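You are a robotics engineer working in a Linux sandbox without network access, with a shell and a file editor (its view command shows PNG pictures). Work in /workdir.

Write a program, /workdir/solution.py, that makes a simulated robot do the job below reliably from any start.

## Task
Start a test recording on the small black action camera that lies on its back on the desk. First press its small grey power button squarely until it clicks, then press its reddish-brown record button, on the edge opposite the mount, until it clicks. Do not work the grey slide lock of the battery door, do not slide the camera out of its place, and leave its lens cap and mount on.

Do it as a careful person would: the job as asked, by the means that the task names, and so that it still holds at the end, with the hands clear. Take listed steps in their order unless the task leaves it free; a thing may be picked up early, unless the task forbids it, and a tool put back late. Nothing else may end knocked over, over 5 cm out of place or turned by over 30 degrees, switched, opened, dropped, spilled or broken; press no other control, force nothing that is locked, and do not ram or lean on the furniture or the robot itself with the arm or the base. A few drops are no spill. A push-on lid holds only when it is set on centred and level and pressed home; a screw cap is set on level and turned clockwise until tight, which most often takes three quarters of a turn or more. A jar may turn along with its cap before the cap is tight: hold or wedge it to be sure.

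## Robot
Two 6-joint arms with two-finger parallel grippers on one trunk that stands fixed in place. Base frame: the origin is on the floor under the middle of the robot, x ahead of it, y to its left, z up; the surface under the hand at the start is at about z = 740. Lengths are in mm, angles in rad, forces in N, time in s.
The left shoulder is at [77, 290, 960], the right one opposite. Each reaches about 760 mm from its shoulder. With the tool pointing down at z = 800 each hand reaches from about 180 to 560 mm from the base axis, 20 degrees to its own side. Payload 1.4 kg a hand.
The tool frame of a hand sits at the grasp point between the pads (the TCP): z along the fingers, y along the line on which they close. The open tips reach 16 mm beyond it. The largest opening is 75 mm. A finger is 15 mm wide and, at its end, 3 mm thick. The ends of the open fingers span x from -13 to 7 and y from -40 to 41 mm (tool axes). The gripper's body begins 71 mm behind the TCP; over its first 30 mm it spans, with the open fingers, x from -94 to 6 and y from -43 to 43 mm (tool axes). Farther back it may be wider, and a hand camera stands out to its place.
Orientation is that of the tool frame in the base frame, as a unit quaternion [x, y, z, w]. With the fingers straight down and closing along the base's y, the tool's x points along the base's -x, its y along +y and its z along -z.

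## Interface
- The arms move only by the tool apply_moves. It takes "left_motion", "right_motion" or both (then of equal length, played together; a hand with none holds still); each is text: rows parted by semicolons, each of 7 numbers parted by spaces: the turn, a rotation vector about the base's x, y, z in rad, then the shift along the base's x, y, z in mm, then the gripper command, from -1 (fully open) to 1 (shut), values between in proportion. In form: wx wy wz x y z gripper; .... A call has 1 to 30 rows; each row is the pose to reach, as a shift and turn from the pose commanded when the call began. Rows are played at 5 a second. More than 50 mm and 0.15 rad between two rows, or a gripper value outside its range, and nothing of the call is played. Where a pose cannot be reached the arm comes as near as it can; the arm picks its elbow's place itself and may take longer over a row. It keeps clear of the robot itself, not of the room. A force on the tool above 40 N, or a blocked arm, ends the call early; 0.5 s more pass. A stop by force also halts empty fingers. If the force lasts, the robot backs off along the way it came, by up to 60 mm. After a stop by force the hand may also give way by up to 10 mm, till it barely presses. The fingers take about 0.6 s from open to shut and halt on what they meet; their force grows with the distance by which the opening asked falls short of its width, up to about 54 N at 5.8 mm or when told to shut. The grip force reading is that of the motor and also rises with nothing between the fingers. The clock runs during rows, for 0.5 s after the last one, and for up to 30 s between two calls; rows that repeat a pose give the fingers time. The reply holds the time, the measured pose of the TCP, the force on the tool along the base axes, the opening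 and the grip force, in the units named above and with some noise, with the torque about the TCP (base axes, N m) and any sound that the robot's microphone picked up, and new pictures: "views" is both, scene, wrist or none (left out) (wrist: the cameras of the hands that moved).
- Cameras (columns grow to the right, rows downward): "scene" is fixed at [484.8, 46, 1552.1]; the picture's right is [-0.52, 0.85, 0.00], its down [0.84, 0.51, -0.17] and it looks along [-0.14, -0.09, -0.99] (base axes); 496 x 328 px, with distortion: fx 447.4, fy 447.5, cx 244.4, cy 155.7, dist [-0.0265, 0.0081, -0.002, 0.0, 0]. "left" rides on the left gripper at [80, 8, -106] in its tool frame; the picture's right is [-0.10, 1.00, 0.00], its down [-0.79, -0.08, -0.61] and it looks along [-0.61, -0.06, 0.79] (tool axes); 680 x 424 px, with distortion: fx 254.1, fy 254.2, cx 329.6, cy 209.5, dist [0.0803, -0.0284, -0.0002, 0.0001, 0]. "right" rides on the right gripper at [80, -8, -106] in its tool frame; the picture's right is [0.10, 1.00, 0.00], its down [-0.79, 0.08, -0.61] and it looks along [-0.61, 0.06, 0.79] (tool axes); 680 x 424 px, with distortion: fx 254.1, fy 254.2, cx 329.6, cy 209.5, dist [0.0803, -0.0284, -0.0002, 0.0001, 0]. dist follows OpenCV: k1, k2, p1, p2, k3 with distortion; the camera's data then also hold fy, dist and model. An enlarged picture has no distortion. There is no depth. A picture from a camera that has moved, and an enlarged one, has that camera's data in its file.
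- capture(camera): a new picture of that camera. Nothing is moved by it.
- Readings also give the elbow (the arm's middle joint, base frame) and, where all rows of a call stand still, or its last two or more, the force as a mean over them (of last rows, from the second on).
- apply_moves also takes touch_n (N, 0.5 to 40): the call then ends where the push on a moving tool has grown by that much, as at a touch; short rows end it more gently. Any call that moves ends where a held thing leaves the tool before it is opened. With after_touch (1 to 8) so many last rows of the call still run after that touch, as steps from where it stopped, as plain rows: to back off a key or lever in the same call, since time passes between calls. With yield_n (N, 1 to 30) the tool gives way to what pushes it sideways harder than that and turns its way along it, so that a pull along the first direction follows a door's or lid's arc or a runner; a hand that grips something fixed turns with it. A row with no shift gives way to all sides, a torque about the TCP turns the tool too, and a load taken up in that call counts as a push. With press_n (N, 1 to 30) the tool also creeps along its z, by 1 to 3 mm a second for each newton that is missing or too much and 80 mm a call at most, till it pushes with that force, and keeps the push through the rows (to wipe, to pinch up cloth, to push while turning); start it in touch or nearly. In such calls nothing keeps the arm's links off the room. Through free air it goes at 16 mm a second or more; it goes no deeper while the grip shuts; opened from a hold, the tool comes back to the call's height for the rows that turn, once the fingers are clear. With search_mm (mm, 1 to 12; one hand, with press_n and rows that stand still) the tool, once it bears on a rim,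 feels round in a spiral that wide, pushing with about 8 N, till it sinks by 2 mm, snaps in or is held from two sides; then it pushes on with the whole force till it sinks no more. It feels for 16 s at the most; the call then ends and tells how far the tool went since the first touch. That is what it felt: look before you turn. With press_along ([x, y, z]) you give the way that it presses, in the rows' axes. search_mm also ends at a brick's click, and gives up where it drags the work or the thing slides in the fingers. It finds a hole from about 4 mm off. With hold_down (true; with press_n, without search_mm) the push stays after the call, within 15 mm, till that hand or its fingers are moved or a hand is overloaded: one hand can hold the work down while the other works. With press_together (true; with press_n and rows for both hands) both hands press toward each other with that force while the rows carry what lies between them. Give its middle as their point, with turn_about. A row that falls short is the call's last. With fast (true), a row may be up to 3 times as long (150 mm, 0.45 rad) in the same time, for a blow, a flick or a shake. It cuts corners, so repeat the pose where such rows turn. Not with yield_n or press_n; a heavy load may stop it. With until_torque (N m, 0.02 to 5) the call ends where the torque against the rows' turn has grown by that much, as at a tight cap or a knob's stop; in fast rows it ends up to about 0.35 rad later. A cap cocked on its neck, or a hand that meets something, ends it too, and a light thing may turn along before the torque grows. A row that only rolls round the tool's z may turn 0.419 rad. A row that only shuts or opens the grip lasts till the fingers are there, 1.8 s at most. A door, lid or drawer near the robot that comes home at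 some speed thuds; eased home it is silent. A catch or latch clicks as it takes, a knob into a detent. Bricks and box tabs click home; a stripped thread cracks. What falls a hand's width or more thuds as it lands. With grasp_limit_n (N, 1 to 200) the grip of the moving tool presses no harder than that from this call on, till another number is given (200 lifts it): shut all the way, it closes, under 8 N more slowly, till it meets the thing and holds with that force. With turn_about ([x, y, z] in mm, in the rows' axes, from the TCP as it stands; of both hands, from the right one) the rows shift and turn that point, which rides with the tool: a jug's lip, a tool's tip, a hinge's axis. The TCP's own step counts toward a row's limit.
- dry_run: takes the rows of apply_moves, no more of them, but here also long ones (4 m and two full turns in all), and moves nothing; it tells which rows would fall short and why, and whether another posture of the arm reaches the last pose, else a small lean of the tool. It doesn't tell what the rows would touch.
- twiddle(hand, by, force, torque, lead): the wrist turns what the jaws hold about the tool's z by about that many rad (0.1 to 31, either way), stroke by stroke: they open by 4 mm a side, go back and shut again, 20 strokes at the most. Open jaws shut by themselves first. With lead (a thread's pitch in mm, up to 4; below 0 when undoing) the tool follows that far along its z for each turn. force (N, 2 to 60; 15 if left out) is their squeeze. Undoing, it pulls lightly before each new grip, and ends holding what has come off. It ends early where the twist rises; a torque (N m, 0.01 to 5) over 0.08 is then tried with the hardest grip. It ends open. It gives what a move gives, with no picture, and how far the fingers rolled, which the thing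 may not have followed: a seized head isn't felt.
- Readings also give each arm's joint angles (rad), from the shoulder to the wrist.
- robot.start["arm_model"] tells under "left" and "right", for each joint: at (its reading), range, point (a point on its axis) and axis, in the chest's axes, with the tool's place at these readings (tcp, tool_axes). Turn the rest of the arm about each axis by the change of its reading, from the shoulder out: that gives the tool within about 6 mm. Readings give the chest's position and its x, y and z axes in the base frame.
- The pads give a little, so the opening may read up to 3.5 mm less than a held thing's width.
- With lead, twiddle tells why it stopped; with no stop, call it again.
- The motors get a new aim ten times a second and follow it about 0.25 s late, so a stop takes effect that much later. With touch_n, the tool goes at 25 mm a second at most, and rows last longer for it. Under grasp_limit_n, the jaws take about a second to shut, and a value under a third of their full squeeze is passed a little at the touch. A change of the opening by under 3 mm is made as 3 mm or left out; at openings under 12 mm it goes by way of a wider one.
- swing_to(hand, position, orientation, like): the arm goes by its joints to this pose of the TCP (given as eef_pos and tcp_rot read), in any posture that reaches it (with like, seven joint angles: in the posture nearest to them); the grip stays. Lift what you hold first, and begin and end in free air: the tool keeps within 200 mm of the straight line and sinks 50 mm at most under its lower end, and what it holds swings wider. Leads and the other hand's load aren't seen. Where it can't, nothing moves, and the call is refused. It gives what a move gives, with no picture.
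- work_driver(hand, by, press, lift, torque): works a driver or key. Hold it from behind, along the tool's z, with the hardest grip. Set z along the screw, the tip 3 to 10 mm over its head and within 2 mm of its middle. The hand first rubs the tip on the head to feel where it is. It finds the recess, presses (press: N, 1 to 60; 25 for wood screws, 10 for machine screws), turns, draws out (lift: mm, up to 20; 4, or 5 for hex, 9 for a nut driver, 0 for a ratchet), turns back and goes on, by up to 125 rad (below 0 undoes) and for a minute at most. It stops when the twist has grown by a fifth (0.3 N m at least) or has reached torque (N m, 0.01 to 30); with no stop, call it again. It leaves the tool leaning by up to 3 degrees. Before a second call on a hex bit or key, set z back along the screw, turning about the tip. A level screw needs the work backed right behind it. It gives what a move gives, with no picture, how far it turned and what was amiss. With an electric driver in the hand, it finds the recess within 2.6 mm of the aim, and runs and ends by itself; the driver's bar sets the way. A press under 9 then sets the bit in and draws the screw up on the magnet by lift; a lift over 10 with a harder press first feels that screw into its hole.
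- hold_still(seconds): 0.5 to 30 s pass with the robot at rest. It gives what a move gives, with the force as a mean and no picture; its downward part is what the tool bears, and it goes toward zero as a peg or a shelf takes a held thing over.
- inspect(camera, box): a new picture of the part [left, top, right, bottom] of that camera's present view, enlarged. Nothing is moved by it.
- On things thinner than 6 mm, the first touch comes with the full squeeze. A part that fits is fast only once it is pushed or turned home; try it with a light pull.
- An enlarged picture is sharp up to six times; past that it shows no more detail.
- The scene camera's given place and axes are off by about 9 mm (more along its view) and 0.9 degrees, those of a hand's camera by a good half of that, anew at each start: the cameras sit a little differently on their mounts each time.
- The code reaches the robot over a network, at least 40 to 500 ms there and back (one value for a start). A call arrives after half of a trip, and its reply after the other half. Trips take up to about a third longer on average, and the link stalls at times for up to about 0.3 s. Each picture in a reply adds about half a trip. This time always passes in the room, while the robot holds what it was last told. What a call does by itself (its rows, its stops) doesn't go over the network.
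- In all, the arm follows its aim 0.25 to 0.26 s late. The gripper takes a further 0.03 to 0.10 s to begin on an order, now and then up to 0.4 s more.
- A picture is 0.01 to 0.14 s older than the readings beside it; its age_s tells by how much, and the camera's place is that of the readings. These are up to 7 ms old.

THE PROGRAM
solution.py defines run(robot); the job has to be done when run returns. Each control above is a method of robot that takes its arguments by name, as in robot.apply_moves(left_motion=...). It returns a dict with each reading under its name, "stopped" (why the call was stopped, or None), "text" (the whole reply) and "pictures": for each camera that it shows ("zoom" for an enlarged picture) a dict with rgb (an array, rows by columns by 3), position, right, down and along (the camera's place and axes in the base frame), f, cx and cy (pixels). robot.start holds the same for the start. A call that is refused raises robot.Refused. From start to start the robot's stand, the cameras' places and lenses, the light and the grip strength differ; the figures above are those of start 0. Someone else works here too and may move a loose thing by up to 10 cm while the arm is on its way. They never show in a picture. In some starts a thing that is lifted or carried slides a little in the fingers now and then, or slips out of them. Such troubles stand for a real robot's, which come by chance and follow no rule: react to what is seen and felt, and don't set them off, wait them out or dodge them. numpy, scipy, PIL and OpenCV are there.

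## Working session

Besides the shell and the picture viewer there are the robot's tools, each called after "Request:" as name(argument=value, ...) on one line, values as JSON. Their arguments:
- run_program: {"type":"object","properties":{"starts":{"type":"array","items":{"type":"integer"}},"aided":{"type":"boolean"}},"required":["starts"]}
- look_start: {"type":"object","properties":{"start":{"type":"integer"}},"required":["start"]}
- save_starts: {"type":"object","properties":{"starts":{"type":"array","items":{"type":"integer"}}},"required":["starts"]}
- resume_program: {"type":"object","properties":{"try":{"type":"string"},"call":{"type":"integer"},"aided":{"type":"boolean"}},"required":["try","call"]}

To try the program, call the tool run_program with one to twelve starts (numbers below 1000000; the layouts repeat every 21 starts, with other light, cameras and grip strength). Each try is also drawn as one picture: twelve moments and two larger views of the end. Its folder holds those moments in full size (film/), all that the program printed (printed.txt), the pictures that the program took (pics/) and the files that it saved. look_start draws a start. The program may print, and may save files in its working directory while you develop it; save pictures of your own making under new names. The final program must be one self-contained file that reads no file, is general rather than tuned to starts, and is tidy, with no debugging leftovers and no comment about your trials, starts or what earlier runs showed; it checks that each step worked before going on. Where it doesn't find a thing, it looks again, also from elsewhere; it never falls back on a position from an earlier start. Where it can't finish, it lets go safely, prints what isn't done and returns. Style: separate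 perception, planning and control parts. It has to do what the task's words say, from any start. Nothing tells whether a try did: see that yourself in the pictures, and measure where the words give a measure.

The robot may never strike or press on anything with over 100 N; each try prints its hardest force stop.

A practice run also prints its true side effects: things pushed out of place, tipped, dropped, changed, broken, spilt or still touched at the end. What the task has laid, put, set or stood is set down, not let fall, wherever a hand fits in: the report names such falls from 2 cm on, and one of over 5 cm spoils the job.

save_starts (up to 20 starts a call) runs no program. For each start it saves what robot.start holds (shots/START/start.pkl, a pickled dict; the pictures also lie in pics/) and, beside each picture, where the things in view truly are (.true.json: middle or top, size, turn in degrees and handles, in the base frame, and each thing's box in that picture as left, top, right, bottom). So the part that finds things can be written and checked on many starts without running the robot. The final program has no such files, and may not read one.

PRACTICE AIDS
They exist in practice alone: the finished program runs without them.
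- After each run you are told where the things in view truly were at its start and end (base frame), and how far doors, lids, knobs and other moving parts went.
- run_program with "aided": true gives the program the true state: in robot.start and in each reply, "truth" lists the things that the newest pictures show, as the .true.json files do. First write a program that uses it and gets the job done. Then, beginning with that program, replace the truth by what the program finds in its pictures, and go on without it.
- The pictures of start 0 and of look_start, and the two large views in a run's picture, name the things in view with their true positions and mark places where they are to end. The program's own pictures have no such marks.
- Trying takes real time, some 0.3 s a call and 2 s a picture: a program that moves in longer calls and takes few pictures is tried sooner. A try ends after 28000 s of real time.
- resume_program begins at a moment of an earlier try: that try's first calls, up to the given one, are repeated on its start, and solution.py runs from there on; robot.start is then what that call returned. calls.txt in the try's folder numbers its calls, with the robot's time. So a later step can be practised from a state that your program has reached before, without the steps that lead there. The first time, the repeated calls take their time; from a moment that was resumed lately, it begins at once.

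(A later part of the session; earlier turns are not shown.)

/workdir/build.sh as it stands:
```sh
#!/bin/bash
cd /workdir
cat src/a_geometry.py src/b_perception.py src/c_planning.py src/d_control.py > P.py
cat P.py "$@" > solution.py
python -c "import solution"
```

Request:
run_program(starts=[140,241,342,443,544,645,746,847,948,1049,1150,1251])

```text
start 140: the program ran to its end; ended at 94 s after 66 calls; force stops 0; side effects: none; picture: runs/027_start140/film.png
truly, at the start (base frame, mm): black lens cap middle [533.0, 76.0, 771.0], turned -3.0 degrees; action camera middle [549.0, 84.0, 757.0], turned -3.0 degrees; fitted adhesive base middle [552.0, 138.0, 758.0], turned -6.0 degrees; mount buckle middle [553.0, 131.0, 757.0], turned to 0.0 degrees (shut 0.0, open 50.0); tilting camera mount middle [551.0, 116.0, 756.0], turned -3.0 degrees; mount thumb screw middle [574.0, 118.0, 757.0], turned to 0.0 degrees (shut 0.0, open 180.0); housing buckle middle [695.0, -81.0, 757.0], turned to 0.0 degrees (shut 0.0, open -50.0); housing thumb screw middle [700.0, -55.0, 757.0], turned to 0.0 degrees (shut 0.0, open 180.0); black storage case middle [693.0, -234.0, 758.0], turned -80.0 degrees; contents leaflet middle [714.0, -177.0, 740.0], its own corners [[662.0, -139.0, 740.0], [661.0, -213.0, 740.0], [766.0, -214.0, 740.0], [767.0, -140.0, 741.0]], 100% lying open
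truly, at the end (base frame, mm): camera power button middle [570.0, 93.0, 768.0], slid to -0.0 (shut 0.0, open 1.0); camera record button middle [565.0, 60.0, 752.0], slid to -0.0 (shut 0.0, open 1.0); fitted adhesive base middle [551.0, 138.0, 758.0], turned -5.0 degrees; mount buckle middle [552.0, 132.0, 757.0], turned to 0.0 degrees (shut 0.0, open 50.0); tilting camera mount middle [550.0, 116.0, 756.0], turned -2.0 degrees; black lens cap middle [533.0, 76.0, 771.0], turned -2.0 degrees; action camera middle [549.0, 84.0, 757.0], turned -2.0 degrees; mount thumb screw middle [573.0, 118.0, 757.0], turned to 0.0 degrees (shut 0.0, open 180.0); black storage case zip middle [620.0, -195.0, 767.0], slid to 0.0 (shut 104.0, open 0.0); battery door slide lock middle [583.0, 92.0, 766.0], slid to 0.0 (shut 0.0, open 5.0); parcel scale tare button middle [634.0, 415.0, 759.0], slid to -0.0 (shut 0.0, open 2.0); camera battery door middle [583.0, 83.0, 754.0], turned to 0.2 degrees (shut 0.0, open 90.0)
truly, parts that move: mount buckle turns from 0 (shut) to 50 (open) degrees: 0 at the start, 0 to 0 on the way, 0 at the end; mount thumb screw turns from 0 (shut) to 180 (open) degrees: 0 at the start, 0 to 0 on the way, 0 at the end; housing buckle turns from 0 (shut) to -50 (open) degrees: 0 at the start, 0 to 0 on the way, 0 at the end; housing thumb screw turns from 0 (shut) to 180 (open) degrees: 0 at the start, 0 to 0 on the way, 0 at the end; parcel scale tare button slides from 0 (shut) to 2 (open) mm: -0 at the start, -0 to -0 on the way, -0 at the end; camera power button slides from 0 (shut) to 1 (open) mm: -0 at the start, -0 to 1.2 on the way, -0 at the end; camera record button slides from 0 (shut) to 1 (open) mm: -0 at the start, -0 to -0 on the way, -0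 at the end; black storage case zip slides from 104 (shut) to 0 (open) mm: 0 at the start, 0 to 0 on the way, 0 at the end
Done: the camera is on and recording.

start 241: the program ran to its end; ended at 76 s after 58 calls; force stops 0; side effects: none; picture: runs/027_start241/film.png
truly, at the start (base frame, mm): camera power button middle [570.0, 92.0, 768.0], slid to -0.0 (shut 0.0, open 1.0); black storage case zip middle [620.0, -195.0, 767.0], slid to 0.0 (shut 104.0, open 0.0); black lens cap middle [533.0, 76.0, 771.0], turned -3.0 degrees; fitted adhesive base middle [552.0, 138.0, 758.0], turned -6.0 degrees; mount buckle middle [553.0, 131.0, 757.0], turned to 0.0 degrees (shut 0.0, open 50.0); tilting camera mount middle [551.0, 116.0, 756.0], turned -3.0 degrees; action camera middle [549.0, 84.0, 757.0], turned -3.0 degrees; mount thumb screw middle [574.0, 118.0, 757.0], turned to 0.0 degrees (shut 0.0, open 180.0); housing buckle middle [695.0, -81.0, 757.0], turned to 0.0 degrees (shut 0.0, open -50.0); black storage case middle [693.0, -234.0, 758.0], turned -80.0 degrees; housing thumb screw middle [700.0, -55.0, 757.0], turned to 0.0 degrees (shut 0.0, open 180.0); contents leaflet middle [714.0, -177.0, 740.0], its own corners [[662.0, -139.0, 740.0], [661.0, -213.0, 740.0], [766.0, -214.0, 740.0], [767.0, -140.0, 741.0]], 100% lying open; steel pin middle [701.0, -272.0, 747.0], turned -70.0 degrees; blue storage case zip middle [685.0, 157.0, 766.0], slid to 104.0 (shut 104.0, open 0.0); parcel scale tare button middle [634.0, 415.0, 759.0], slid to -0.0 (shut 0.0, open 2.0); grey lens cloth middle [728.0, -72.0, 741.0], its own corners [[678.0, -3.0, 741.0], [672.0, -136.0, 743.0], [777.0, -141.0, 742.0], [784.0, -7.0, 741.0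]], 100% lying open
truly, at the end (base frame, mm): camera power button middle [570.0, 93.0, 768.0], slid to -0.0 (shut 0.0, open 1.0); camera record button middle [565.0, 60.0, 752.0], slid to -0.0 (shut 0.0, open 1.0); fitted adhesive base middle [551.0, 138.0, 758.0], turned -5.0 degrees; mount buckle middle [552.0, 132.0, 757.0], turned to 0.0 degrees (shut 0.0, open 50.0); tilting camera mount middle [550.0, 117.0, 756.0], turned -2.0 degrees; black lens cap middle [533.0, 76.0, 771.0], turned -2.0 degrees; action camera middle [549.0, 84.0, 757.0], turned -2.0 degrees; mount thumb screw middle [573.0, 118.0, 757.0], turned to 0.0 degrees (shut 0.0, open 180.0); black storage case zip middle [620.0, -195.0, 767.0], slid to 0.0 (shut 104.0, open 0.0); battery door slide lock middle [582.0, 92.0, 766.0], slid to 0.0 (shut 0.0, open 5.0); parcel scale tare button middle [634.0, 415.0, 759.0], slid to -0.0 (shut 0.0, open 2.0); camera battery door middle [583.0, 82.0, 754.0], turned to 0.2 degrees (shut 0.0, open 90.0)
truly, parts that move: camera power button slides from 0 (shut) to 1 (open) mm: -0 at the start, -0 to 1.2 on the way, -0 at the end; black storage case zip slides from 104 (shut) to 0 (open) mm: 0 at the start, 0 to 0 on the way, 0 at the end; mount buckle turns from 0 (shut) to 50 (open) degrees: 0 at the start, 0 to 0 on the way, 0 at the end; mount thumb screw turns from 0 (shut) to 180 (open) degrees: 0 at the start, 0 to 0 on the way, 0 at the end; housing buckle turns from 0 (shut) to -50 (open) degrees: 0 at the start, 0 to 0 on the way, 0 at the end; housing thumb screw turns from 0 (shut) to 180 (open) degrees: 0 at the start, 0 to 0 on the way, 0 at the end; blue storage case zip slides from 104 (shut) to 0 (open) mm: 104 at the start, 104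 to 104 on the way, 104 at the end; parcel scale tare button slides from 0 (shut) to 2 (open) mm: -0 at the start, -0 to -0 on the way, -0 at the end
Done: the camera is on and recording.

start 342: the program ran to its end; ended at 80 s after 64 calls; force stops 0; side effects: none; picture: runs/027_start342/film.png
truly, at the start (base frame, mm): camera power button middle [520.0, 42.0, 768.0], slid to -0.0 (shut 0.0, open 1.0); black lens cap middle [483.0, 26.0, 771.0], turned -3.0 degrees; action camera middle [499.0, 34.0, 757.0], turned -3.0 degrees; black storage case zip middle [570.0, -245.0, 767.0], slid to 0.0 (shut 104.0, open 0.0); tilting camera mount middle [501.0, 66.0, 756.0], turned -3.0 degrees; mount buckle middle [503.0, 81.0, 757.0], turned to 0.0 degrees (shut 0.0, open 50.0); mount thumb screw middle [524.0, 68.0, 757.0], turned to 0.0 degrees (shut 0.0, open 180.0); fitted adhesive base middle [502.0, 88.0, 758.0], turned -6.0 degrees; housing buckle middle [645.0, -131.0, 757.0], turned to 0.0 degrees (shut 0.0, open -50.0); housing thumb screw middle [650.0, -105.0, 757.0], turned to 0.0 degrees (shut 0.0, open 180.0); black storage case middle [643.0, -284.0, 758.0], turned -80.0 degrees; clear dive housing middle [682.0, -112.0, 764.0], turned -78.0 degrees; grey lens cloth middle [678.0, -122.0, 741.0], its own corners [[628.0, -53.0, 741.0], [622.0, -186.0, 743.0], [727.0, -191.0, 742.0], [734.0, -57.0, 741.0]], 100% lying open; clear cloth sleeve middle [678.0, -117.0, 741.0]; contents leaflet middle [664.0, -227.0, 740.0], its own corners [[612.0, -189.0, 740.0], [611.0, -263.0, 740.0], [716.0, -264.0, 740.0], [717.0, -190.0, 741.0]], 100% lying open; housing latch middle [681.0, -69.0, 754.0], turned to -0.0 degrees (shut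 0.0, open 80.0)
truly, at the end (base frame, mm): camera power button middle [520.0, 43.0, 768.0], slid to -0.0 (shut 0.0, open 1.0); camera record button middle [514.0, 9.0, 752.0], slid to -0.0 (shut 0.0, open 1.0); black storage case zip middle [570.0, -245.0, 767.0], slid to 0.0 (shut 104.0, open 0.0); parcel scale tare button middle [584.0, 365.0, 759.0], slid to -0.0 (shut 0.0, open 2.0); fitted adhesive base middle [501.0, 88.0, 758.0], turned -6.0 degrees; mount buckle middle [502.0, 81.0, 757.0], turned to 0.1 degrees (shut 0.0, open 50.0); tilting camera mount middle [500.0, 66.0, 756.0], turned -3.0 degrees; black lens cap middle [482.0, 26.0, 771.0], turned -3.0 degrees; mount thumb screw middle [523.0, 68.0, 757.0], turned to 0.0 degrees (shut 0.0, open 180.0); action camera middle [498.0, 34.0, 757.0], turned -3.0 degrees; battery door slide lock middle [532.0, 42.0, 766.0], slid to 0.0 (shut 0.0, open 5.0); black storage case middle [643.0, -284.0, 758.0], turned -80.0 degrees; camera battery door middle [533.0, 32.0, 754.0], turned to 0.2 degrees (shut 0.0, open 90.0); steel pin middle [651.0, -322.0, 747.0], turned -70.0 degrees; blue storage case zip middle [635.0, 107.0, 766.0], slid to 104.0 (shut 104.0, open 0.0); contents leaflet middle [664.0, -227.0, 740.0], its own corners [[612.0, -189.0, 740.0], [611.0, -263.0, 740.0], [716.0, -264.0, 740.0], [717.0, -190.0, 741.0]], 100% lying open
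truly, parts that move: camera power button slides from 0 (shut) to 1 (open) mm: -0 at the start, -0 to 1.2 on the way, -0 at the end; black storage case zip slides from 104 (shut) to 0 (open) mm: 0 at the start, 0 to 0 on the way, 0 at the end; mount buckle turns from 0 (shut) to 50 (open) degrees: 0 at the start, 0 to 0.1 on the way, 0.1 at the end; mount thumb screw turns from 0 (shut) to 180 (open) degrees: 0 at the start, 0 to 0 on the way, 0 at the end; housing buckle turns from 0 (shut) to -50 (open) degrees: 0 at the start, 0 to 0 on the way, 0 at the end; housing thumb screw turns from 0 (shut) to 180 (open) degrees: 0 at the start, 0 to 0 on the way, 0 at the end; housing latch turns from 0 (shut) to 80 (open) degrees: -0 at the start, -0 to -0 on the way, -0 at the end; parcel scale tare button slides from 0 (shut) to 2 (open) mm: -0 at the start, -0 to -0 on the way, -0 at the end
Done: the camera is on and recording.

start 443: the program ran to its end; ended at 87 s after 65 calls; force stops 0; side effects: none; picture: runs/027_start443/film.png
truly, at the start (base frame, mm): camera power button middle [570.0, 42.0, 768.0], slid to -0.0 (shut 0.0, open 1.0); black lens cap middle [533.0, 26.0, 771.0], turned -3.0 degrees; fitted adhesive base middle [552.0, 88.0, 758.0], turned -6.0 degrees; mount buckle middle [553.0, 81.0, 757.0], turned to 0.0 degrees (shut 0.0, open 50.0); tilting camera mount middle [551.0, 66.0, 756.0], turned -3.0 degrees; action camera middle [549.0, 34.0, 757.0], turned -3.0 degrees; mount thumb screw middle [574.0, 68.0, 757.0], turned to 0.0 degrees (shut 0.0, open 180.0); black storage case zip middle [620.0, -245.0, 767.0], slid to 0.0 (shut 104.0, open 0.0); blue storage case zip middle [685.0, 107.0, 766.0], slid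 to 104.0 (shut 104.0, open 0.0)
truly, at the end (base frame, mm): camera power button middle [570.0, 43.0, 768.0], slid to -0.0 (shut 0.0, open 1.0); camera record button middle [565.0, 10.0, 752.0], slid to -0.0 (shut 0.0, open 1.0); black storage case zip middle [620.0, -245.0, 767.0], slid to 0.0 (shut 104.0, open 0.0); fitted adhesive base middle [552.0, 88.0, 758.0], turned -6.0 degrees; mount buckle middle [553.0, 82.0, 757.0], turned to 0.0 degrees (shut 0.0, open 50.0); parcel scale tare button middle [634.0, 365.0, 759.0], slid to -0.0 (shut 0.0, open 2.0); tilting camera mount middle [551.0, 67.0, 756.0], turned -3.0 degrees; black lens cap middle [533.0, 26.0, 771.0], turned -3.0 degrees; mount thumb screw middle [574.0, 68.0, 757.0], turned to 0.0 degrees (shut 0.0, open 180.0); action camera middle [549.0, 34.0, 757.0], turned -3.0 degrees; battery door slide lock middle [583.0, 42.0, 766.0], slid to 0.0 (shut 0.0, open 5.0); camera battery door middle [583.0, 32.0, 754.0], turned to 0.2 degrees (shut 0.0, open 90.0)
truly, parts that move: camera power button slides from 0 (shut) to 1 (open) mm: -0 at the start, -0 to 1.2 on the way, -0 at the end; mount buckle turns from 0 (shut) to 50 (open) degrees: 0 at the start, 0 to 0 on the way, 0 at the end; mount thumb screw turns from 0 (shut) to 180 (open) degrees: 0 at the start, 0 to 0 on the way, 0 at the end; black storage case zip slides from 104 (shut) to 0 (open) mm: 0 at the start, 0 to 0 on the way, 0 at the end; blue storage case zip slides from 104 (shut) to 0 (open) mm: 104 at the start, 104 to 104 on the way, 104 at the end; parcel scale tare button slides from 0 (shut) to 2 (open) mm: -0 at the start, -0 to -0 on the way, -0 at the end; camera record button slides from 0 (shut) to 1 (open) mm: -0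 at the start, -0 to -0 on the way, -0 at the end; battery door slide lock slides from 0 (shut) to 5 (open) mm: 0 at the start, 0 to 0 on the way, 0 at the end
Done: the camera is on and recording.

start 544: the program ran to its end; ended at 93 s after 62 calls; force stops 0; side effects: none; picture: runs/027_start544/film.png
truly, at the start (base frame, mm): camera power button middle [570.0, 42.0, 768.0], slid to -0.0 (shut 0.0, open 1.0); black lens cap middle [533.0, 26.0, 771.0], turned -3.0 degrees; fitted adhesive base middle [552.0, 88.0, 758.0], turned -6.0 degrees; mount buckle middle [553.0, 81.0, 757.0], turned to 0.0 degrees (shut 0.0, open 50.0); tilting camera mount middle [551.0, 66.0, 756.0], turned -3.0 degrees; action camera middle [549.0, 34.0, 757.0], turned -3.0 degrees; mount thumb screw middle [574.0, 68.0, 757.0], turned to 0.0 degrees (shut 0.0, open 180.0); black storage case zip middle [620.0, -245.0, 767.0], slid to 0.0 (shut 104.0, open 0.0); blue storage case zip middle [685.0, 107.0, 766.0], slid to 104.0 (shut 104.0, open 0.0); housing buckle middle [695.0, -131.0, 757.0], turned to 0.0 degrees (shut 0.0, open -50.0); housing thumb screw middle [700.0, -105.0, 757.0], turned to 0.0 degrees (shut 0.0, open 180.0); parcel scale tare button middle [634.0, 365.0, 759.0], slid to -0.0 (shut 0.0, open 2.0)
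truly, at the end (base frame, mm): camera power button middle [569.0, 43.0, 768.0], slid to -0.0 (shut 0.0, open 1.0); camera record button middle [564.0, 10.0, 752.0], slid to -0.0 (shut 0.0, open 1.0); black storage case zip middle [620.0, -245.0, 767.0], slid to 0.0 (shut 104.0, open 0.0); fitted adhesive base middle [550.0, 88.0, 758.0], turned -5.0 degrees; mount buckle middle [551.0, 82.0, 757.0], turned to 0.0 degrees (shut 0.0, open 50.0); parcel scale tare button middle [634.0, 365.0, 759.0], slid to -0.0 (shut 0.0, open 2.0); tilting camera mount middle [549.0, 67.0, 756.0], turned -2.0 degrees; black lens cap middle [532.0, 26.0, 771.0], turned -2.0 degrees; mount thumb screw middle [572.0, 69.0, 757.0], turned to 0.0 degrees (shut 0.0, open 180.0); action camera middle [548.0, 34.0, 757.0], turned -2.0 degrees; battery door slide lock middle [582.0, 42.0, 766.0], slid to 0.0 (shut 0.0, open 5.0); camera battery door middle [582.0, 33.0, 754.0], turned to 0.2 degrees (shut 0.0, open 90.0)
truly, parts that move: camera power button slides from 0 (shut) to 1 (open) mm: -0 at the start, -0 to 1.2 on the way, -0 at the end; mount buckle turns from 0 (shut) to 50 (open) degrees: 0 at the start, 0 to 0 on the way, 0 at the end; mount thumb screw turns from 0 (shut) to 180 (open) degrees: 0 at the start, 0 to 0 on the way, 0 at the end; black storage case zip slides from 104 (shut) to 0 (open) mm: 0 at the start, 0 to 0 on the way, 0 at the end; blue storage case zip slides from 104 (shut) to 0 (open) mm: 104 at the start, 104 to 104 on the way, 104 at the end; housing buckle turns from 0 (shut) to -50 (open) degrees: 0 at the start, 0 to 0 on the way, 0 at the end; housing thumb screw turns from 0 (shut) to 180 (open) degrees: 0 at the start, 0 to 0 on the way, 0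 at the end; parcel scale tare button slides from 0 (shut) to 2 (open) mm: -0 at the start, -0 to -0 on the way, -0 at the end
Done: the camera is on and recording.

start 645: the program ran to its end; ended at 84 s after 70 calls; force stops 0; side effects: none; picture: runs/027_start645/film.png
truly, at the start (base frame, mm): camera power button middle [570.0, 42.0, 768.0], slid to -0.0 (shut 0.0, open 1.0); fitted adhesive base middle [552.0, 88.0, 758.0], turned -6.0 degrees; mount buckle middle [553.0, 81.0, 757.0], turned to 0.0 degrees (shut 0.0, open 50.0); black lens cap middle [533.0, 26.0, 771.0], turned -3.0 degrees; tilting camera mount middle [551.0, 66.0, 756.0], turned -3.0 degrees; action camera middle [549.0, 34.0, 757.0], turned -3.0 degrees; mount thumb screw middle [574.0, 68.0, 757.0], turned to 0.0 degrees (shut 0.0, open 180.0); blue storage case zip middle [685.0, 107.0, 766.0], slid to 104.0 (shut 104.0, open 0.0); parcel scale tare button middle [634.0, 365.0, 759.0], slid to -0.0 (shut 0.0, open 2.0); black storage case zip middle [620.0, -245.0, 767.0], slid to 0.0 (shut 104.0, open 0.0); blue storage case lid middle [754.0, 154.0, 799.0], turned to -0.0 degrees (shut 0.0, open 180.0); blue storage case middle [753.0, 154.0, 758.0], turned -94.0 degrees
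truly, at the end (base frame, mm): camera power button middle [570.0, 45.0, 768.0], slid to -0.0 (shut 0.0, open 1.0); camera record button middle [565.0, 11.0, 752.0], slid to -0.0 (shut 0.0, open 1.0); black storage case zip middle [620.0, -245.0, 767.0], slid to 0.0 (shut 104.0, open 0.0); fitted adhesive base middle [550.0, 90.0, 758.0], turned -5.0 degrees; mount buckle middle [552.0, 83.0, 757.0], turned to 0.0 degrees (shut 0.0, open 50.0); parcel scale tare button middle [634.0, 365.0, 759.0], slid to -0.0 (shut 0.0, open 2.0); tilting camera mount middle [550.0, 68.0, 756.0], turned -2.0 degrees; black lens cap middle [533.0, 28.0, 771.0], turned -2.0 degrees; mount thumb screw middle [573.0, 70.0, 757.0], turned to 0.0 degrees (shut 0.0, open 180.0); action camera middle [548.0, 36.0, 757.0], turned -2.0 degrees; battery door slide lock middle [582.0, 44.0, 766.0], slid to 0.0 (shut 0.0, open 5.0); camera battery door middle [583.0, 34.0, 754.0], turned to 0.2 degrees (shut 0.0, open 90.0)
truly, parts that move: camera power button slides from 0 (shut) to 1 (open) mm: -0 at the start, -0 to 1.2 on the way, -0 at the end; mount buckle turns from 0 (shut) to 50 (open) degrees: 0 at the start, 0 to 0 on the way, 0 at the end; mount thumb screw turns from 0 (shut) to 180 (open) degrees: 0 at the start, 0 to 0 on the way, 0 at the end; blue storage case zip slides from 104 (shut) to 0 (open) mm: 104 at the start, 104 to 104 on the way, 104 at the end; parcel scale tare button slides from 0 (shut) to 2 (open) mm: -0 at the start, -0 to -0 on the way, -0 at the end; black storage case zip slides from 104 (shut) to 0 (open) mm: 0 at the start, 0 to 0 on the way, 0 at the end; blue storage case lid turns from 0 (shut) to 180 (open) degrees: -0 at the start, -0 to -0 on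 the way, -0 at the end; camera record button slides from 0 (shut) to 1 (open) mm: -0 at the start, -0 to -0 on the way, -0 at the end
Done: the camera is on and recording.

start 746: the program ran to its end; ended at 88 s after 66 calls; force stops 0; side effects: none; picture: runs/027_start746/film.png
truly, at the start (base frame, mm): camera power button middle [570.0, 42.0, 768.0], slid to -0.0 (shut 0.0, open 1.0); fitted adhesive base middle [552.0, 88.0, 758.0], turned -6.0 degrees; black lens cap middle [533.0, 26.0, 771.0], turned -3.0 degrees; mount buckle middle [553.0, 81.0, 757.0], turned to 0.0 degrees (shut 0.0, open 50.0); tilting camera mount middle [551.0, 66.0, 756.0], turned -3.0 degrees; action camera middle [549.0, 34.0, 757.0], turned -3.0 degrees; mount thumb screw middle [574.0, 68.0, 757.0], turned to 0.0 degrees (shut 0.0, open 180.0); blue storage case zip middle [685.0, 107.0, 766.0], slid to 104.0 (shut 104.0, open 0.0); parcel scale tare button middle [634.0, 365.0, 759.0], slid to -0.0 (shut 0.0, open 2.0); black storage case zip middle [620.0, -245.0, 767.0], slid to 0.0 (shut 104.0, open 0.0); blue storage case lid middle [754.0, 154.0, 799.0], turned to -0.0 degrees (shut 0.0, open 180.0); blue storage case middle [753.0, 154.0, 758.0], turned -94.0 degrees
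truly, at the end (base frame, mm): camera power button middle [570.0, 43.0, 768.0], slid to -0.0 (shut 0.0, open 1.0); camera record button middle [565.0, 10.0, 752.0], slid to -0.0 (shut 0.0, open 1.0); black storage case zip middle [620.0, -245.0, 767.0], slid to 0.0 (shut 104.0, open 0.0); fitted adhesive base middle [551.0, 88.0, 758.0], turned -5.0 degrees; mount buckle middle [552.0, 82.0, 757.0], turned to 0.0 degrees (shut 0.0, open 50.0); parcel scale tare button middle [634.0, 365.0, 759.0], slid to -0.0 (shut 0.0, open 2.0); tilting camera mount middle [550.0, 67.0, 756.0], turned -2.0 degrees; black lens cap middle [533.0, 26.0, 771.0], turned -2.0 degrees; mount thumb screw middle [573.0, 69.0, 757.0], turned to 0.0 degrees (shut 0.0, open 180.0); action camera middle [549.0, 35.0, 757.0], turned -2.0 degrees; battery door slide lock middle [583.0, 42.0, 766.0], slid to 0.0 (shut 0.0, open 5.0); camera battery door middle [583.0, 33.0, 754.0], turned to 0.2 degrees (shut 0.0, open 90.0)
truly, parts that move: camera power button slides from 0 (shut) to 1 (open) mm: -0 at the start, -0 to 1.2 on the way, -0 at the end; mount buckle turns from 0 (shut) to 50 (open) degrees: 0 at the start, 0 to 0 on the way, 0 at the end; mount thumb screw turns from 0 (shut) to 180 (open) degrees: 0 at the start, 0 to 0 on the way, 0 at the end; blue storage case zip slides from 104 (shut) to 0 (open) mm: 104 at the start, 104 to 104 on the way, 104 at the end; parcel scale tare button slides from 0 (shut) to 2 (open) mm: -0 at the start, -0 to -0 on the way, -0 at the end; black storage case zip slides from 104 (shut) to 0 (open) mm: 0 at the start, 0 to 0 on the way, 0 at the end; blue storage case lid turns from 0 (shut) to 180 (open) degrees: -0 at the start, -0 to -0 on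 the way, -0 at the end; camera record button slides from 0 (shut) to 1 (open) mm: -0 at the start, -0 to -0 on the way, -0 at the end
Done: the camera is on and recording.

start 847: the program ran to its end; ended at 72 s after 60 calls; force stops 0; side effects: none; picture: runs/027_start847/film.png
truly, at the start (base frame, mm): camera power button middle [570.0, 92.0, 768.0], slid to -0.0 (shut 0.0, open 1.0); black lens cap middle [533.0, 76.0, 771.0], turned -3.0 degrees; fitted adhesive base middle [552.0, 138.0, 758.0], turned -6.0 degrees; mount buckle middle [553.0, 131.0, 757.0], turned to 0.0 degrees (shut 0.0, open 50.0); tilting camera mount middle [551.0, 116.0, 756.0], turned -3.0 degrees; action camera middle [549.0, 84.0, 757.0], turned -3.0 degrees; mount thumb screw middle [574.0, 118.0, 757.0], turned to 0.0 degrees (shut 0.0, open 180.0); blue storage case zip middle [685.0, 157.0, 766.0], slid to 104.0 (shut 104.0, open 0.0); parcel scale tare button middle [634.0, 415.0, 759.0], slid to -0.0 (shut 0.0, open 2.0); blue storage case lid middle [754.0, 204.0, 799.0], turned to -0.0 degrees (shut 0.0, open 180.0); black storage case zip middle [620.0, -195.0, 767.0], slid to 0.0 (shut 104.0, open 0.0)
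truly, at the end (base frame, mm): camera power button middle [569.0, 93.0, 768.0], slid to -0.0 (shut 0.0, open 1.0); camera record button middle [564.0, 60.0, 752.0], slid to -0.0 (shut 0.0, open 1.0); fitted adhesive base middle [550.0, 138.0, 758.0], turned -5.0 degrees; mount buckle middle [551.0, 132.0, 757.0], turned to 0.0 degrees (shut 0.0, open 50.0); tilting camera mount middle [549.0, 117.0, 756.0], turned -2.0 degrees; black lens cap middle [532.0, 76.0, 771.0], turned -2.0 degrees; action camera middle [548.0, 84.0, 757.0], turned -2.0 degrees; mount thumb screw middle [572.0, 119.0, 757.0], turned to 0.0 degrees (shut 0.0, open 180.0); black storage case zip middle [620.0, -195.0, 767.0], slid to 0.0 (shut 104.0, open 0.0); battery door slide lock middle [582.0, 92.0, 766.0], slid to 0.0 (shut 0.0, open 5.0); parcel scale tare button middle [634.0, 415.0, 759.0], slid to -0.0 (shut 0.0, open 2.0); camera battery door middle [582.0, 83.0, 754.0], turned to 0.2 degrees (shut 0.0, open 90.0)
truly, parts that move: camera power button slides from 0 (shut) to 1 (open) mm: -0 at the start, -0 to 1.2 on the way, -0 at the end; mount buckle turns from 0 (shut) to 50 (open) degrees: 0 at the start, 0 to 0 on the way, 0 at the end; mount thumb screw turns from 0 (shut) to 180 (open) degrees: 0 at the start, 0 to 0 on the way, 0 at the end; blue storage case zip slides from 104 (shut) to 0 (open) mm: 104 at the start, 104 to 104 on the way, 104 at the end; parcel scale tare button slides from 0 (shut) to 2 (open) mm: -0 at the start, -0 to -0 on the way, -0 at the end; blue storage case lid turns from 0 (shut) to 180 (open) degrees: -0 at the start, -0 to -0 on the way, -0 at the end; black storage case zip slides from 104 (shut) to 0 (open) mm: 0 at the start, 0 to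 0 on the way, 0 at the end; camera record button slides from 0 (shut) to 1 (open) mm: -0 at the start, -0 to -0 on the way, -0 at the end
Done: the camera is on and recording.

start 948: the program ran to its end; ended at 67 s after 64 calls; force stops 0; side effects: none; picture: runs/027_start948/film.png
truly, at the start (base frame, mm): camera power button middle [520.0, 42.0, 768.0], slid to -0.0 (shut 0.0, open 1.0); black lens cap middle [483.0, 26.0, 771.0], turned -3.0 degrees; fitted adhesive base middle [502.0, 88.0, 758.0], turned -6.0 degrees; mount buckle middle [503.0, 81.0, 757.0], turned to 0.0 degrees (shut 0.0, open 50.0); tilting camera mount middle [501.0, 66.0, 756.0], turned -3.0 degrees; action camera middle [499.0, 34.0, 757.0], turned -3.0 degrees; mount thumb screw middle [524.0, 68.0, 757.0], turned to 0.0 degrees (shut 0.0, open 180.0); black storage case zip middle [570.0, -245.0, 767.0], slid to 0.0 (shut 104.0, open 0.0); blue storage case zip middle [635.0, 107.0, 766.0], slid to 104.0 (shut 104.0, open 0.0); housing buckle middle [645.0, -131.0, 757.0], turned to 0.0 degrees (shut 0.0, open -50.0); parcel scale tare button middle [584.0, 365.0, 759.0], slid to -0.0 (shut 0.0, open 2.0); housing thumb screw middle [650.0, -105.0, 757.0], turned to 0.0 degrees (shut 0.0, open 180.0); black storage case middle [643.0, -284.0, 758.0], turned -80.0 degrees; contents leaflet middle [664.0, -227.0, 740.0], its own corners [[612.0, -189.0, 740.0], [611.0, -263.0, 740.0], [716.0, -264.0, 740.0], [717.0, -190.0, 741.0]], 100% lying open; blue storage case lid middle [704.0, 154.0, 799.0], turned to -0.0 degrees (shut 0.0, open 180.0)
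truly, at the end (base frame, mm): camera power button middle [520.0, 42.0, 768.0], slid to -0.0 (shut 0.0, open 1.0); camera record button middle [514.0, 9.0, 752.0], slid to -0.0 (shut 0.0, open 1.0); black storage case zip middle [570.0, -245.0, 767.0], slid to 0.0 (shut 104.0, open 0.0); fitted adhesive base middle [501.0, 87.0, 758.0], turned -6.0 degrees; parcel scale tare button middle [584.0, 365.0, 759.0], slid to -0.0 (shut 0.0, open 2.0); mount buckle middle [502.0, 81.0, 757.0], turned to 0.0 degrees (shut 0.0, open 50.0); tilting camera mount middle [500.0, 66.0, 756.0], turned -3.0 degrees; black lens cap middle [482.0, 25.0, 771.0], turned -3.0 degrees; mount thumb screw middle [523.0, 68.0, 757.0], turned to 0.0 degrees (shut 0.0, open 180.0); action camera middle [498.0, 33.0, 757.0], turned -3.0 degrees; battery door slide lock middle [532.0, 41.0, 766.0], slid to 0.0 (shut 0.0, open 5.0); black storage case middle [643.0, -284.0, 758.0], turned -80.0 degrees; camera battery door middle [533.0, 31.0, 754.0], turned to 0.2 degrees (shut 0.0, open 90.0); steel pin middle [651.0, -322.0, 747.0], turned -70.0 degrees; blue storage case zip middle [635.0, 107.0, 766.0], slid to 104.0 (shut 104.0, open 0.0); contents leaflet middle [664.0, -227.0, 740.0], its own corners [[612.0, -189.0, 740.0], [611.0, -263.0, 740.0], [716.0, -264.0, 740.0], [717.0, -190.0, 741.0]], 100% lying open
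truly, parts that move: camera power button slides from 0 (shut) to 1 (open) mm: -0 at the start, -0 to 1.2 on the way, -0 at the end; mount buckle turns from 0 (shut) to 50 (open) degrees: 0 at the start, 0 to 0 on the way, 0 at the end; mount thumb screw turns from 0 (shut) to 180 (open) degrees: 0 at the start, 0 to 0 on the way, 0 at the end; black storage case zip slides from 104 (shut) to 0 (open) mm: 0 at the start, 0 to 0 on the way, 0 at the end; blue storage case zip slides from 104 (shut) to 0 (open) mm: 104 at the start, 104 to 104 on the way, 104 at the end; housing buckle turns from 0 (shut) to -50 (open) degrees: 0 at the start, 0 to 0 on the way, 0 at the end; parcel scale tare button slides from 0 (shut) to 2 (open) mm: -0 at the start, -0 to -0 on the way, -0 at the end; housing thumb screw turns from 0 (shut) to 180 (open) degrees: 0 at the start, 0 to 0 on the way, 0 at the end
Done: the camera is on and recording.

start 1049: the program ran to its end; ended at 132 s after 97 calls; force stops 0; side effects: none; picture: runs/027_start1049/film.png
truly, at the start (base frame, mm): black lens cap middle [533.0, 26.0, 771.0], turned -3.0 degrees; action camera middle [549.0, 34.0, 757.0], turned -3.0 degrees; black storage case zip middle [620.0, -245.0, 767.0], slid to 0.0 (shut 104.0, open 0.0); tilting camera mount middle [551.0, 66.0, 756.0], turned -3.0 degrees; fitted adhesive base middle [552.0, 88.0, 758.0], turned -6.0 degrees; mount buckle middle [553.0, 81.0, 757.0], turned to 0.0 degrees (shut 0.0, open 50.0); mount thumb screw middle [574.0, 68.0, 757.0], turned to 0.0 degrees (shut 0.0, open 180.0); housing buckle middle [695.0, -131.0, 757.0], turned to 0.0 degrees (shut 0.0, open -50.0); housing thumb screw middle [700.0, -105.0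, 757.0], turned to 0.0 degrees (shut 0.0, open 180.0); black storage case middle [693.0, -284.0, 758.0], turned -80.0 degrees; contents leaflet middle [714.0, -227.0, 740.0], its own corners [[662.0, -189.0, 740.0], [661.0, -263.0, 740.0], [766.0, -264.0, 740.0], [767.0, -190.0, 741.0]], 100% lying open; grey lens cloth middle [728.0, -122.0, 741.0], its own corners [[678.0, -53.0, 741.0], [672.0, -186.0, 743.0], [777.0, -191.0, 742.0], [784.0, -57.0, 741.0]], 100% lying open; clear dive housing middle [732.0, -112.0, 764.0], turned -78.0 degrees; clear cloth sleeve middle [728.0, -117.0, 741.0]; housing latch middle [731.0, -69.0, 754.0], turned to -0.0 degrees (shut 0.0, open 80.0); housing back door middle [740.0, -110.0, 743.0], turned to -0.0 degrees (shut 0.0, open 150.0)
truly, at the end (base frame, mm): camera power button middle [570.0, 45.0, 768.0], slid to -0.0 (shut 0.0, open 1.0); camera record button middle [565.0, 11.0, 752.0], slid to -0.0 (shut 0.0, open 1.0); black storage case zip middle [620.0, -245.0, 767.0], slid to 0.0 (shut 104.0, open 0.0); fitted adhesive base middle [550.0, 90.0, 758.0], turned -5.0 degrees; mount buckle middle [552.0, 83.0, 757.0], turned to 0.0 degrees (shut 0.0, open 50.0); parcel scale tare button middle [634.0, 365.0, 759.0], slid to -0.0 (shut 0.0, open 2.0); tilting camera mount middle [550.0, 68.0, 756.0], turned -2.0 degrees; black lens cap middle [533.0, 28.0, 771.0], turned -2.0 degrees; mount thumb screw middle [573.0, 70.0, 757.0], turned to 0.0 degrees (shut 0.0, open 180.0); action camera middle [549.0, 36.0, 757.0], turned -2.0 degrees; battery door slide lock middle [582.0, 44.0, 766.0], slid to -0.0 (shut 0.0, open 5.0); camera battery door middle [583.0, 34.0, 754.0], turned to 0.2 degrees (shut 0.0, open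 90.0)
truly, parts that move: black storage case zip slides from 104 (shut) to 0 (open) mm: 0 at the start, 0 to 0 on the way, 0 at the end; mount buckle turns from 0 (shut) to 50 (open) degrees: 0 at the start, 0 to 0 on the way, 0 at the end; mount thumb screw turns from 0 (shut) to 180 (open) degrees: 0 at the start, 0 to 0 on the way, 0 at the end; housing buckle turns from 0 (shut) to -50 (open) degrees: 0 at the start, 0 to 0 on the way, 0 at the end; housing thumb screw turns from 0 (shut) to 180 (open) degrees: 0 at the start, 0 to 0 on the way, 0 at the end; housing latch turns from 0 (shut) to 80 (open) degrees: -0 at the start, -0 to -0 on the way, -0 at the end; housing back door turns from 0 (shut) to 150 (open) degrees: -0 at the start, -0 to -0 on the way, -0 at the end; parcel scale tare button slides from 0 (shut) to 2 (open) mm: -0 at the start, -0 to -0 on the way, -0 at the end
Setback: the display still shows standby
Done: the camera is on and recording.

start 1150: the program ran to its end; ended at 75 s after 64 calls; force stops 0; side effects: none; picture: runs/027_start1150/film.png
truly, at the start (base frame, mm): camera power button middle [570.0, 92.0, 768.0], slid to -0.0 (shut 0.0, open 1.0); black lens cap middle [533.0, 76.0, 771.0], turned -3.0 degrees; fitted adhesive base middle [552.0, 138.0, 758.0], turned -6.0 degrees; mount buckle middle [553.0, 131.0, 757.0], turned to 0.0 degrees (shut 0.0, open 50.0); tilting camera mount middle [551.0, 116.0, 756.0], turned -3.0 degrees; action camera middle [549.0, 84.0, 757.0], turned -3.0 degrees; mount thumb screw middle [574.0, 118.0, 757.0], turned to 0.0 degrees (shut 0.0, open 180.0); blue storage case zip middle [685.0, 157.0, 766.0], slid to 104.0 (shut 104.0, open 0.0);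 black storage case zip middle [620.0, -195.0, 767.0], slid to 0.0 (shut 104.0, open 0.0); parcel scale tare button middle [634.0, 415.0, 759.0], slid to -0.0 (shut 0.0, open 2.0); blue storage case lid middle [754.0, 204.0, 799.0], turned to -0.0 degrees (shut 0.0, open 180.0); blue storage case middle [753.0, 204.0, 758.0], turned -94.0 degrees; housing thumb screw middle [700.0, -55.0, 757.0], turned to 0.0 degrees (shut 0.0, open 180.0); housing buckle middle [695.0, -81.0, 757.0], turned to 0.0 degrees (shut 0.0, open -50.0)
truly, at the end (base frame, mm): camera power button middle [570.0, 94.0, 768.0], slid to -0.0 (shut 0.0, open 1.0); camera record button middle [565.0, 61.0, 752.0], slid to -0.0 (shut 0.0, open 1.0); fitted adhesive base middle [550.0, 139.0, 758.0], turned -5.0 degrees; mount buckle middle [551.0, 133.0, 757.0], turned to 0.0 degrees (shut 0.0, open 50.0); tilting camera mount middle [549.0, 117.0, 756.0], turned -2.0 degrees; black lens cap middle [533.0, 77.0, 771.0], turned -2.0 degrees; action camera middle [548.0, 85.0, 757.0], turned -2.0 degrees; mount thumb screw middle [572.0, 120.0, 757.0], turned to 0.0 degrees (shut 0.0, open 180.0); black storage case zip middle [620.0, -195.0, 767.0], slid to 0.0 (shut 104.0, open 0.0); battery door slide lock middle [582.0, 93.0, 766.0], slid to 0.0 (shut 0.0, open 5.0); parcel scale tare button middle [634.0, 415.0, 759.0], slid to -0.0 (shut 0.0, open 2.0); camera battery door middle [583.0, 84.0, 754.0], turned to 0.2 degrees (shut 0.0, open 90.0)
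truly, parts that move: camera power button slides from 0 (shut) to 1 (open) mm: -0 at the start, -0 to 1.2 on the way, -0 at the end; mount buckle turns from 0 (shut) to 50 (open) degrees: 0 at the start, 0 to 0 on the way, 0 at the end; mount thumb screw turns from 0 (shut) to 180 (open) degrees: 0 at the start, 0 to 0 on the way, 0 at the end; blue storage case zip slides from 104 (shut) to 0 (open) mm: 104 at the start, 104 to 104 on the way, 104 at the end; black storage case zip slides from 104 (shut) to 0 (open) mm: 0 at the start, 0 to 0 on the way, 0 at the end; parcel scale tare button slides from 0 (shut) to 2 (open) mm: -0 at the start, -0 to -0 on the way, -0 at the end; blue storage case lid turns from 0 (shut) to 180 (open) degrees: -0 at the start, -0 to -0 on the way, -0 at the end; housing thumb screw turns from 0 (shut) to 180 (open) degrees: 0 at the start, 0 to 0 on the way, 0 at the end
Done: the camera is on and recording.

start 1251: the program ran to its end; ended at 96 s after 68 calls; force stops 0; side effects: none; picture: runs/027_start1251/film.png
truly, at the start (base frame, mm): camera power button middle [570.0, 92.0, 768.0], slid to -0.0 (shut 0.0, open 1.0); black lens cap middle [533.0, 76.0, 771.0], turned -3.0 degrees; fitted adhesive base middle [552.0, 138.0, 758.0], turned -6.0 degrees; mount buckle middle [553.0, 131.0, 757.0], turned to 0.0 degrees (shut 0.0, open 50.0); tilting camera mount middle [551.0, 116.0, 756.0], turned -3.0 degrees; action camera middle [549.0, 84.0, 757.0], turned -3.0 degrees; mount thumb screw middle [574.0, 118.0, 757.0], turned to 0.0 degrees (shut 0.0, open 180.0); black storage case zip middle [620.0, -195.0, 767.0], slid to 0.0 (shut 104.0, open 0.0); blue storage case zip middle [685.0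, 157.0, 766.0], slid to 104.0 (shut 104.0, open 0.0); parcel scale tare button middle [634.0, 415.0, 759.0], slid to -0.0 (shut 0.0, open 2.0); housing buckle middle [695.0, -81.0, 757.0], turned to 0.0 degrees (shut 0.0, open -50.0); housing thumb screw middle [700.0, -55.0, 757.0], turned to 0.0 degrees (shut 0.0, open 180.0); blue storage case lid middle [754.0, 204.0, 799.0], turned to -0.0 degrees (shut 0.0, open 180.0); black storage case middle [693.0, -234.0, 758.0], turned -80.0 degrees; blue storage case middle [753.0, 204.0, 758.0], turned -94.0 degrees; contents leaflet middle [714.0, -177.0, 740.0], its own corners [[662.0, -139.0, 740.0], [661.0, -213.0, 740.0], [766.0, -214.0, 740.0], [767.0, -140.0, 741.0]], 100% lying open
truly, at the end (base frame, mm): camera power button middle [570.0, 93.0, 768.0], slid to -0.0 (shut 0.0, open 1.0); camera record button middle [565.0, 60.0, 752.0], slid to -0.0 (shut 0.0, open 1.0); fitted adhesive base middle [551.0, 138.0, 758.0], turned -6.0 degrees; mount buckle middle [553.0, 132.0, 757.0], turned to 0.0 degrees (shut 0.0, open 50.0); tilting camera mount middle [550.0, 117.0, 756.0], turned -3.0 degrees; black lens cap middle [533.0, 76.0, 771.0], turned -3.0 degrees; action camera middle [549.0, 84.0, 757.0], turned -3.0 degrees; mount thumb screw middle [573.0, 118.0, 757.0], turned to 0.0 degrees (shut 0.0, open 180.0); black storage case zip middle [620.0, -195.0, 767.0], slid to 0.0 (shut 104.0, open 0.0); battery door slide lock middle [583.0, 92.0, 766.0], slid to 0.0 (shut 0.0, open 5.0); parcel scale tare button middle [634.0, 415.0, 759.0], slid to -0.0 (shut 0.0, open 2.0); camera battery door middle [583.0, 82.0, 754.0], turned to 0.2 degrees (shut 0.0, open 90.0)
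truly, parts that move: camera power button slides from 0 (shut) to 1 (open) mm: -0 at the start, -0 to 1.2 on the way, -0 at the end; mount buckle turns from 0 (shut) to 50 (open) degrees: 0 at the start, 0 to 0 on the way, 0 at the end; mount thumb screw turns from 0 (shut) to 180 (open) degrees: 0 at the start, 0 to 0 on the way, 0 at the end; black storage case zip slides from 104 (shut) to 0 (open) mm: 0 at the start, 0 to 0 on the way, 0 at the end; blue storage case zip slides from 104 (shut) to 0 (open) mm: 104 at the start, 104 to 104 on the way, 104 at the end; parcel scale tare button slides from 0 (shut) to 2 (open) mm: -0 at the start, -0 to -0 on the way, -0 at the end; housing buckle turns from 0 (shut) to -50 (open) degrees: 0 at the start, 0 to 0 on the way, 0 at the end; housing thumb screw turns from 0 (shut) to 180 (open) degrees: 0 at the start, 0 to 0 on the way, 0 at the end
Done: the camera is on and recording.
```

```bash
cd /workdir && cat > last.py <<'EOF'
import sys,glob,cv2,numpy as np
ims=[]
for d in sys.argv[1:]:
    f=sorted(glob.glob(d+'/pics/*_zoom.png'))[-1]
    i=cv2.resize(cv2.imread(f),(400,250),interpolation=cv2.INTER_AREA)
    i=(255*(i/255.)**.7).astype(np.uint8)
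    cv2.putText(i,d.split('start')[1],(5,20),0,.7,(0,255,255),2); ims.append(i)
while len(ims)%4: ims.append(0*ims[0])
cv2.imwrite('pics/last.png',np.vstack([np.hstack(ims[k:k+4]) for k in range(0,len(ims),4)]))
EOF
python last.py runs/027_*; ls runs/027_start1049; head -5 runs/027_start1049/calls.txt; grep -ril click runs/027_start1049 | head; python - <<'EOF'
import glob,cv2,numpy as np
fs=sorted(glob.glob('/workdir/runs/027_start1049/pics/*_zoom.png'))
print(len(fs))
ims=[]
for f in fs[-30:]:
    i=cv2.resize(cv2.imread(f),(272,170),interpolation=cv2.INTER_AREA); i=(255*(i/255.)**.6).astype(np.uint8)
    cv2.putText(i,f.split('/')[-1][:3],(5,18),0,.6,(0,255,255),2); ims.append(i)
cv2.imwrite('/workdir/pics/s1049.png',np.vstack([np.hstack(ims[k:k+6]) for k in range(0,len(ims),6)]))
EOF
```

```text
calls.txt
film
film.png
pics
printed.txt
solution.py
1 2.1 s apply_moves
2 4.3 s apply_moves
3 4.6 s inspect
4 5.3 s inspect
5 9.9 s apply_moves
runs/027_start1049/solution.py
43
```

View /workdir/pics/last.png

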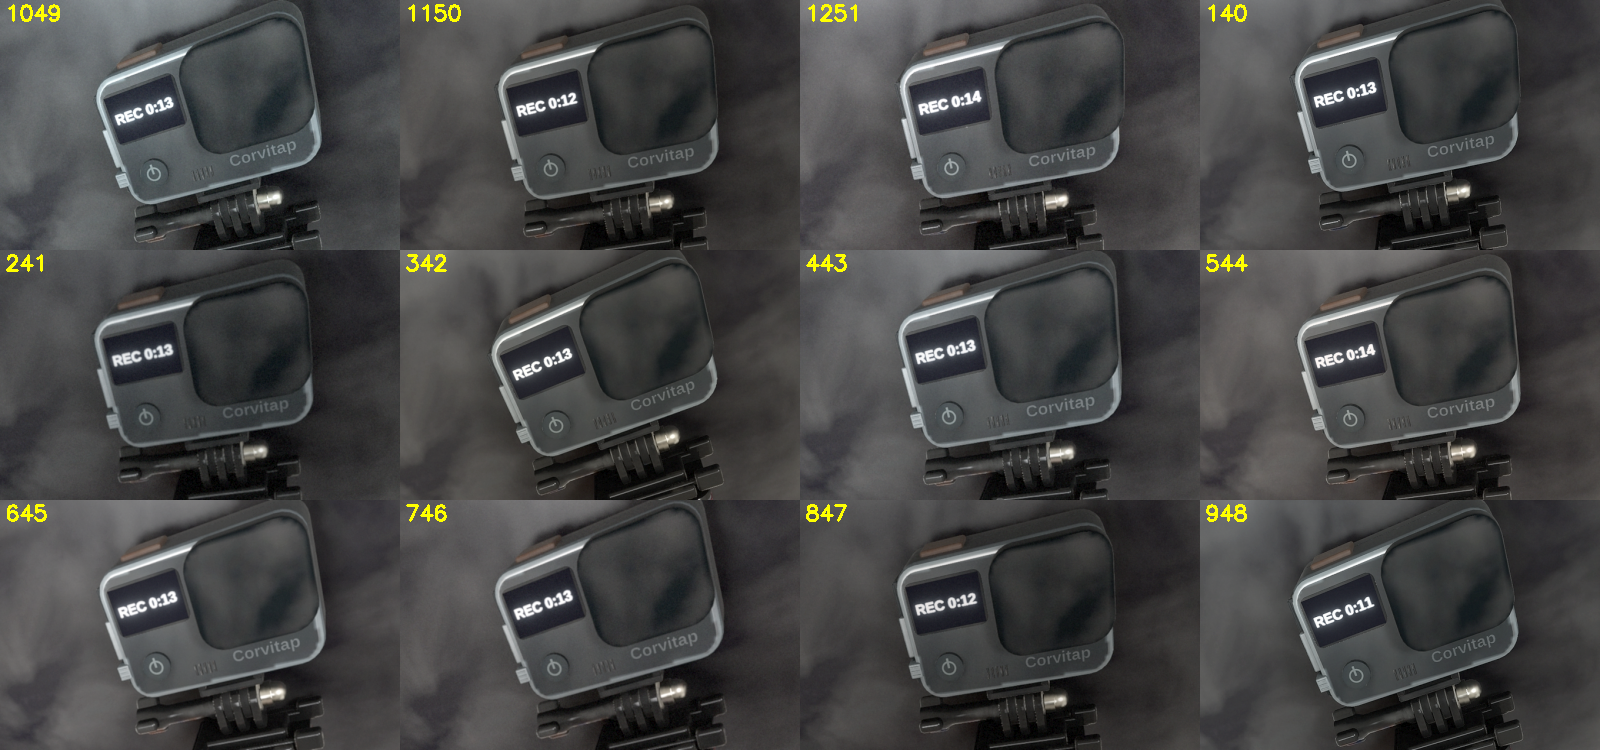

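View /workdir/pics/s1049.png

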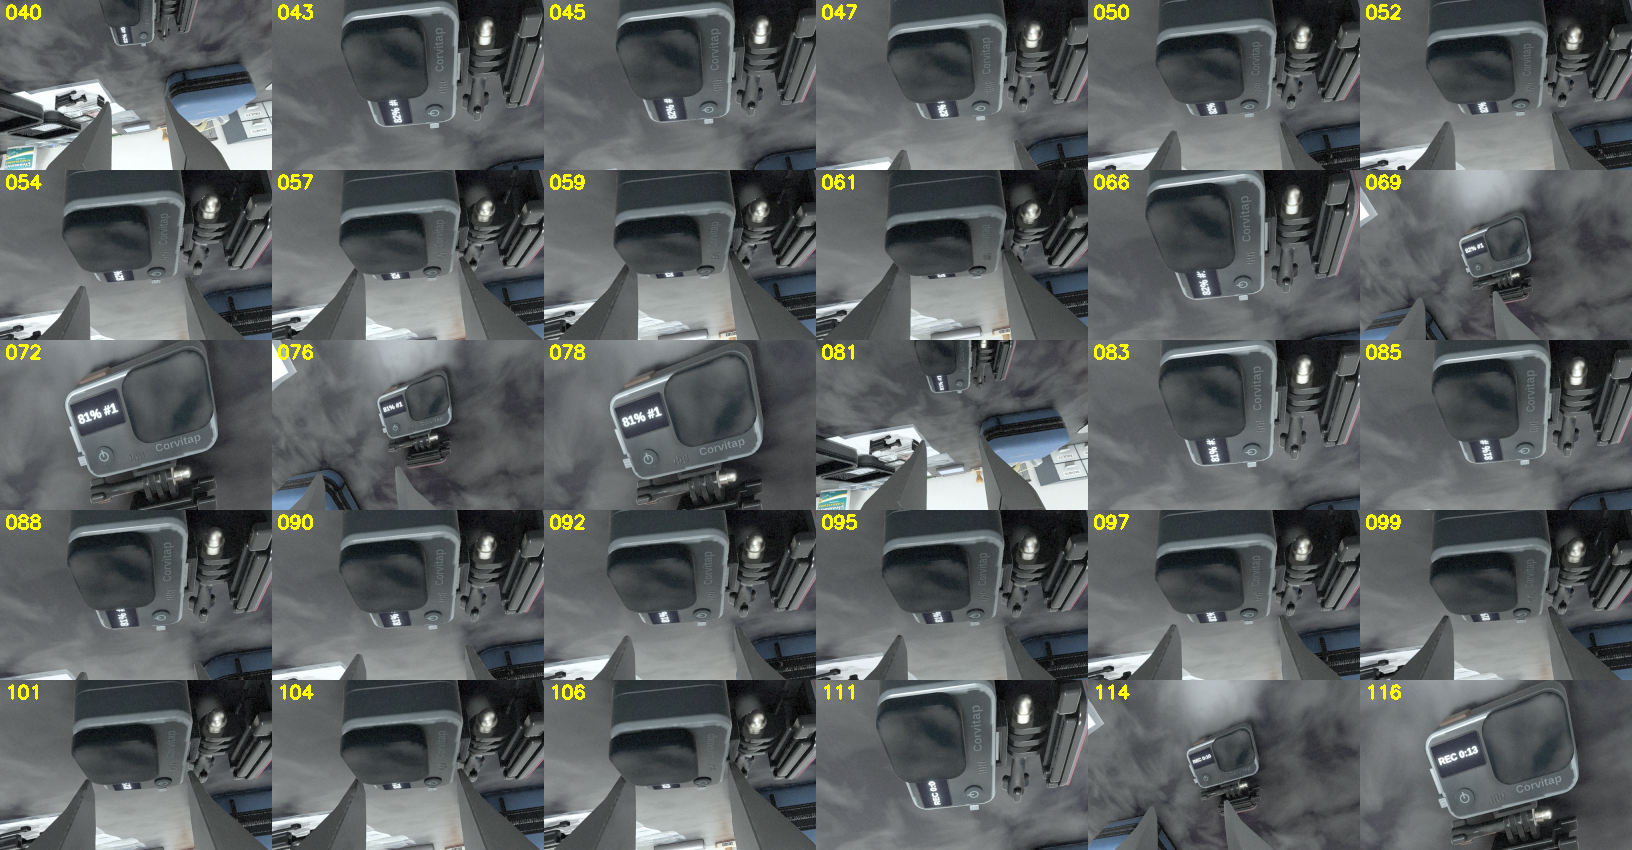

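```bash
cd /workdir && ./build.sh src/z_dev.py; cat src/x_repeat.py
```

```text
def run(robot):
    j = Job(robot)
    j.take_aim(power_goals, 0)
    res = ""
    for rep in range(14):
        a = is_lit(j.display())
        try:
            j.press_power()
        except Setback as s:
            print(s); j.reach(65, 25); continue
        res += "+" if a != is_lit(j.display()) else "B"
    print("power", res)
    j.withdraw()
```

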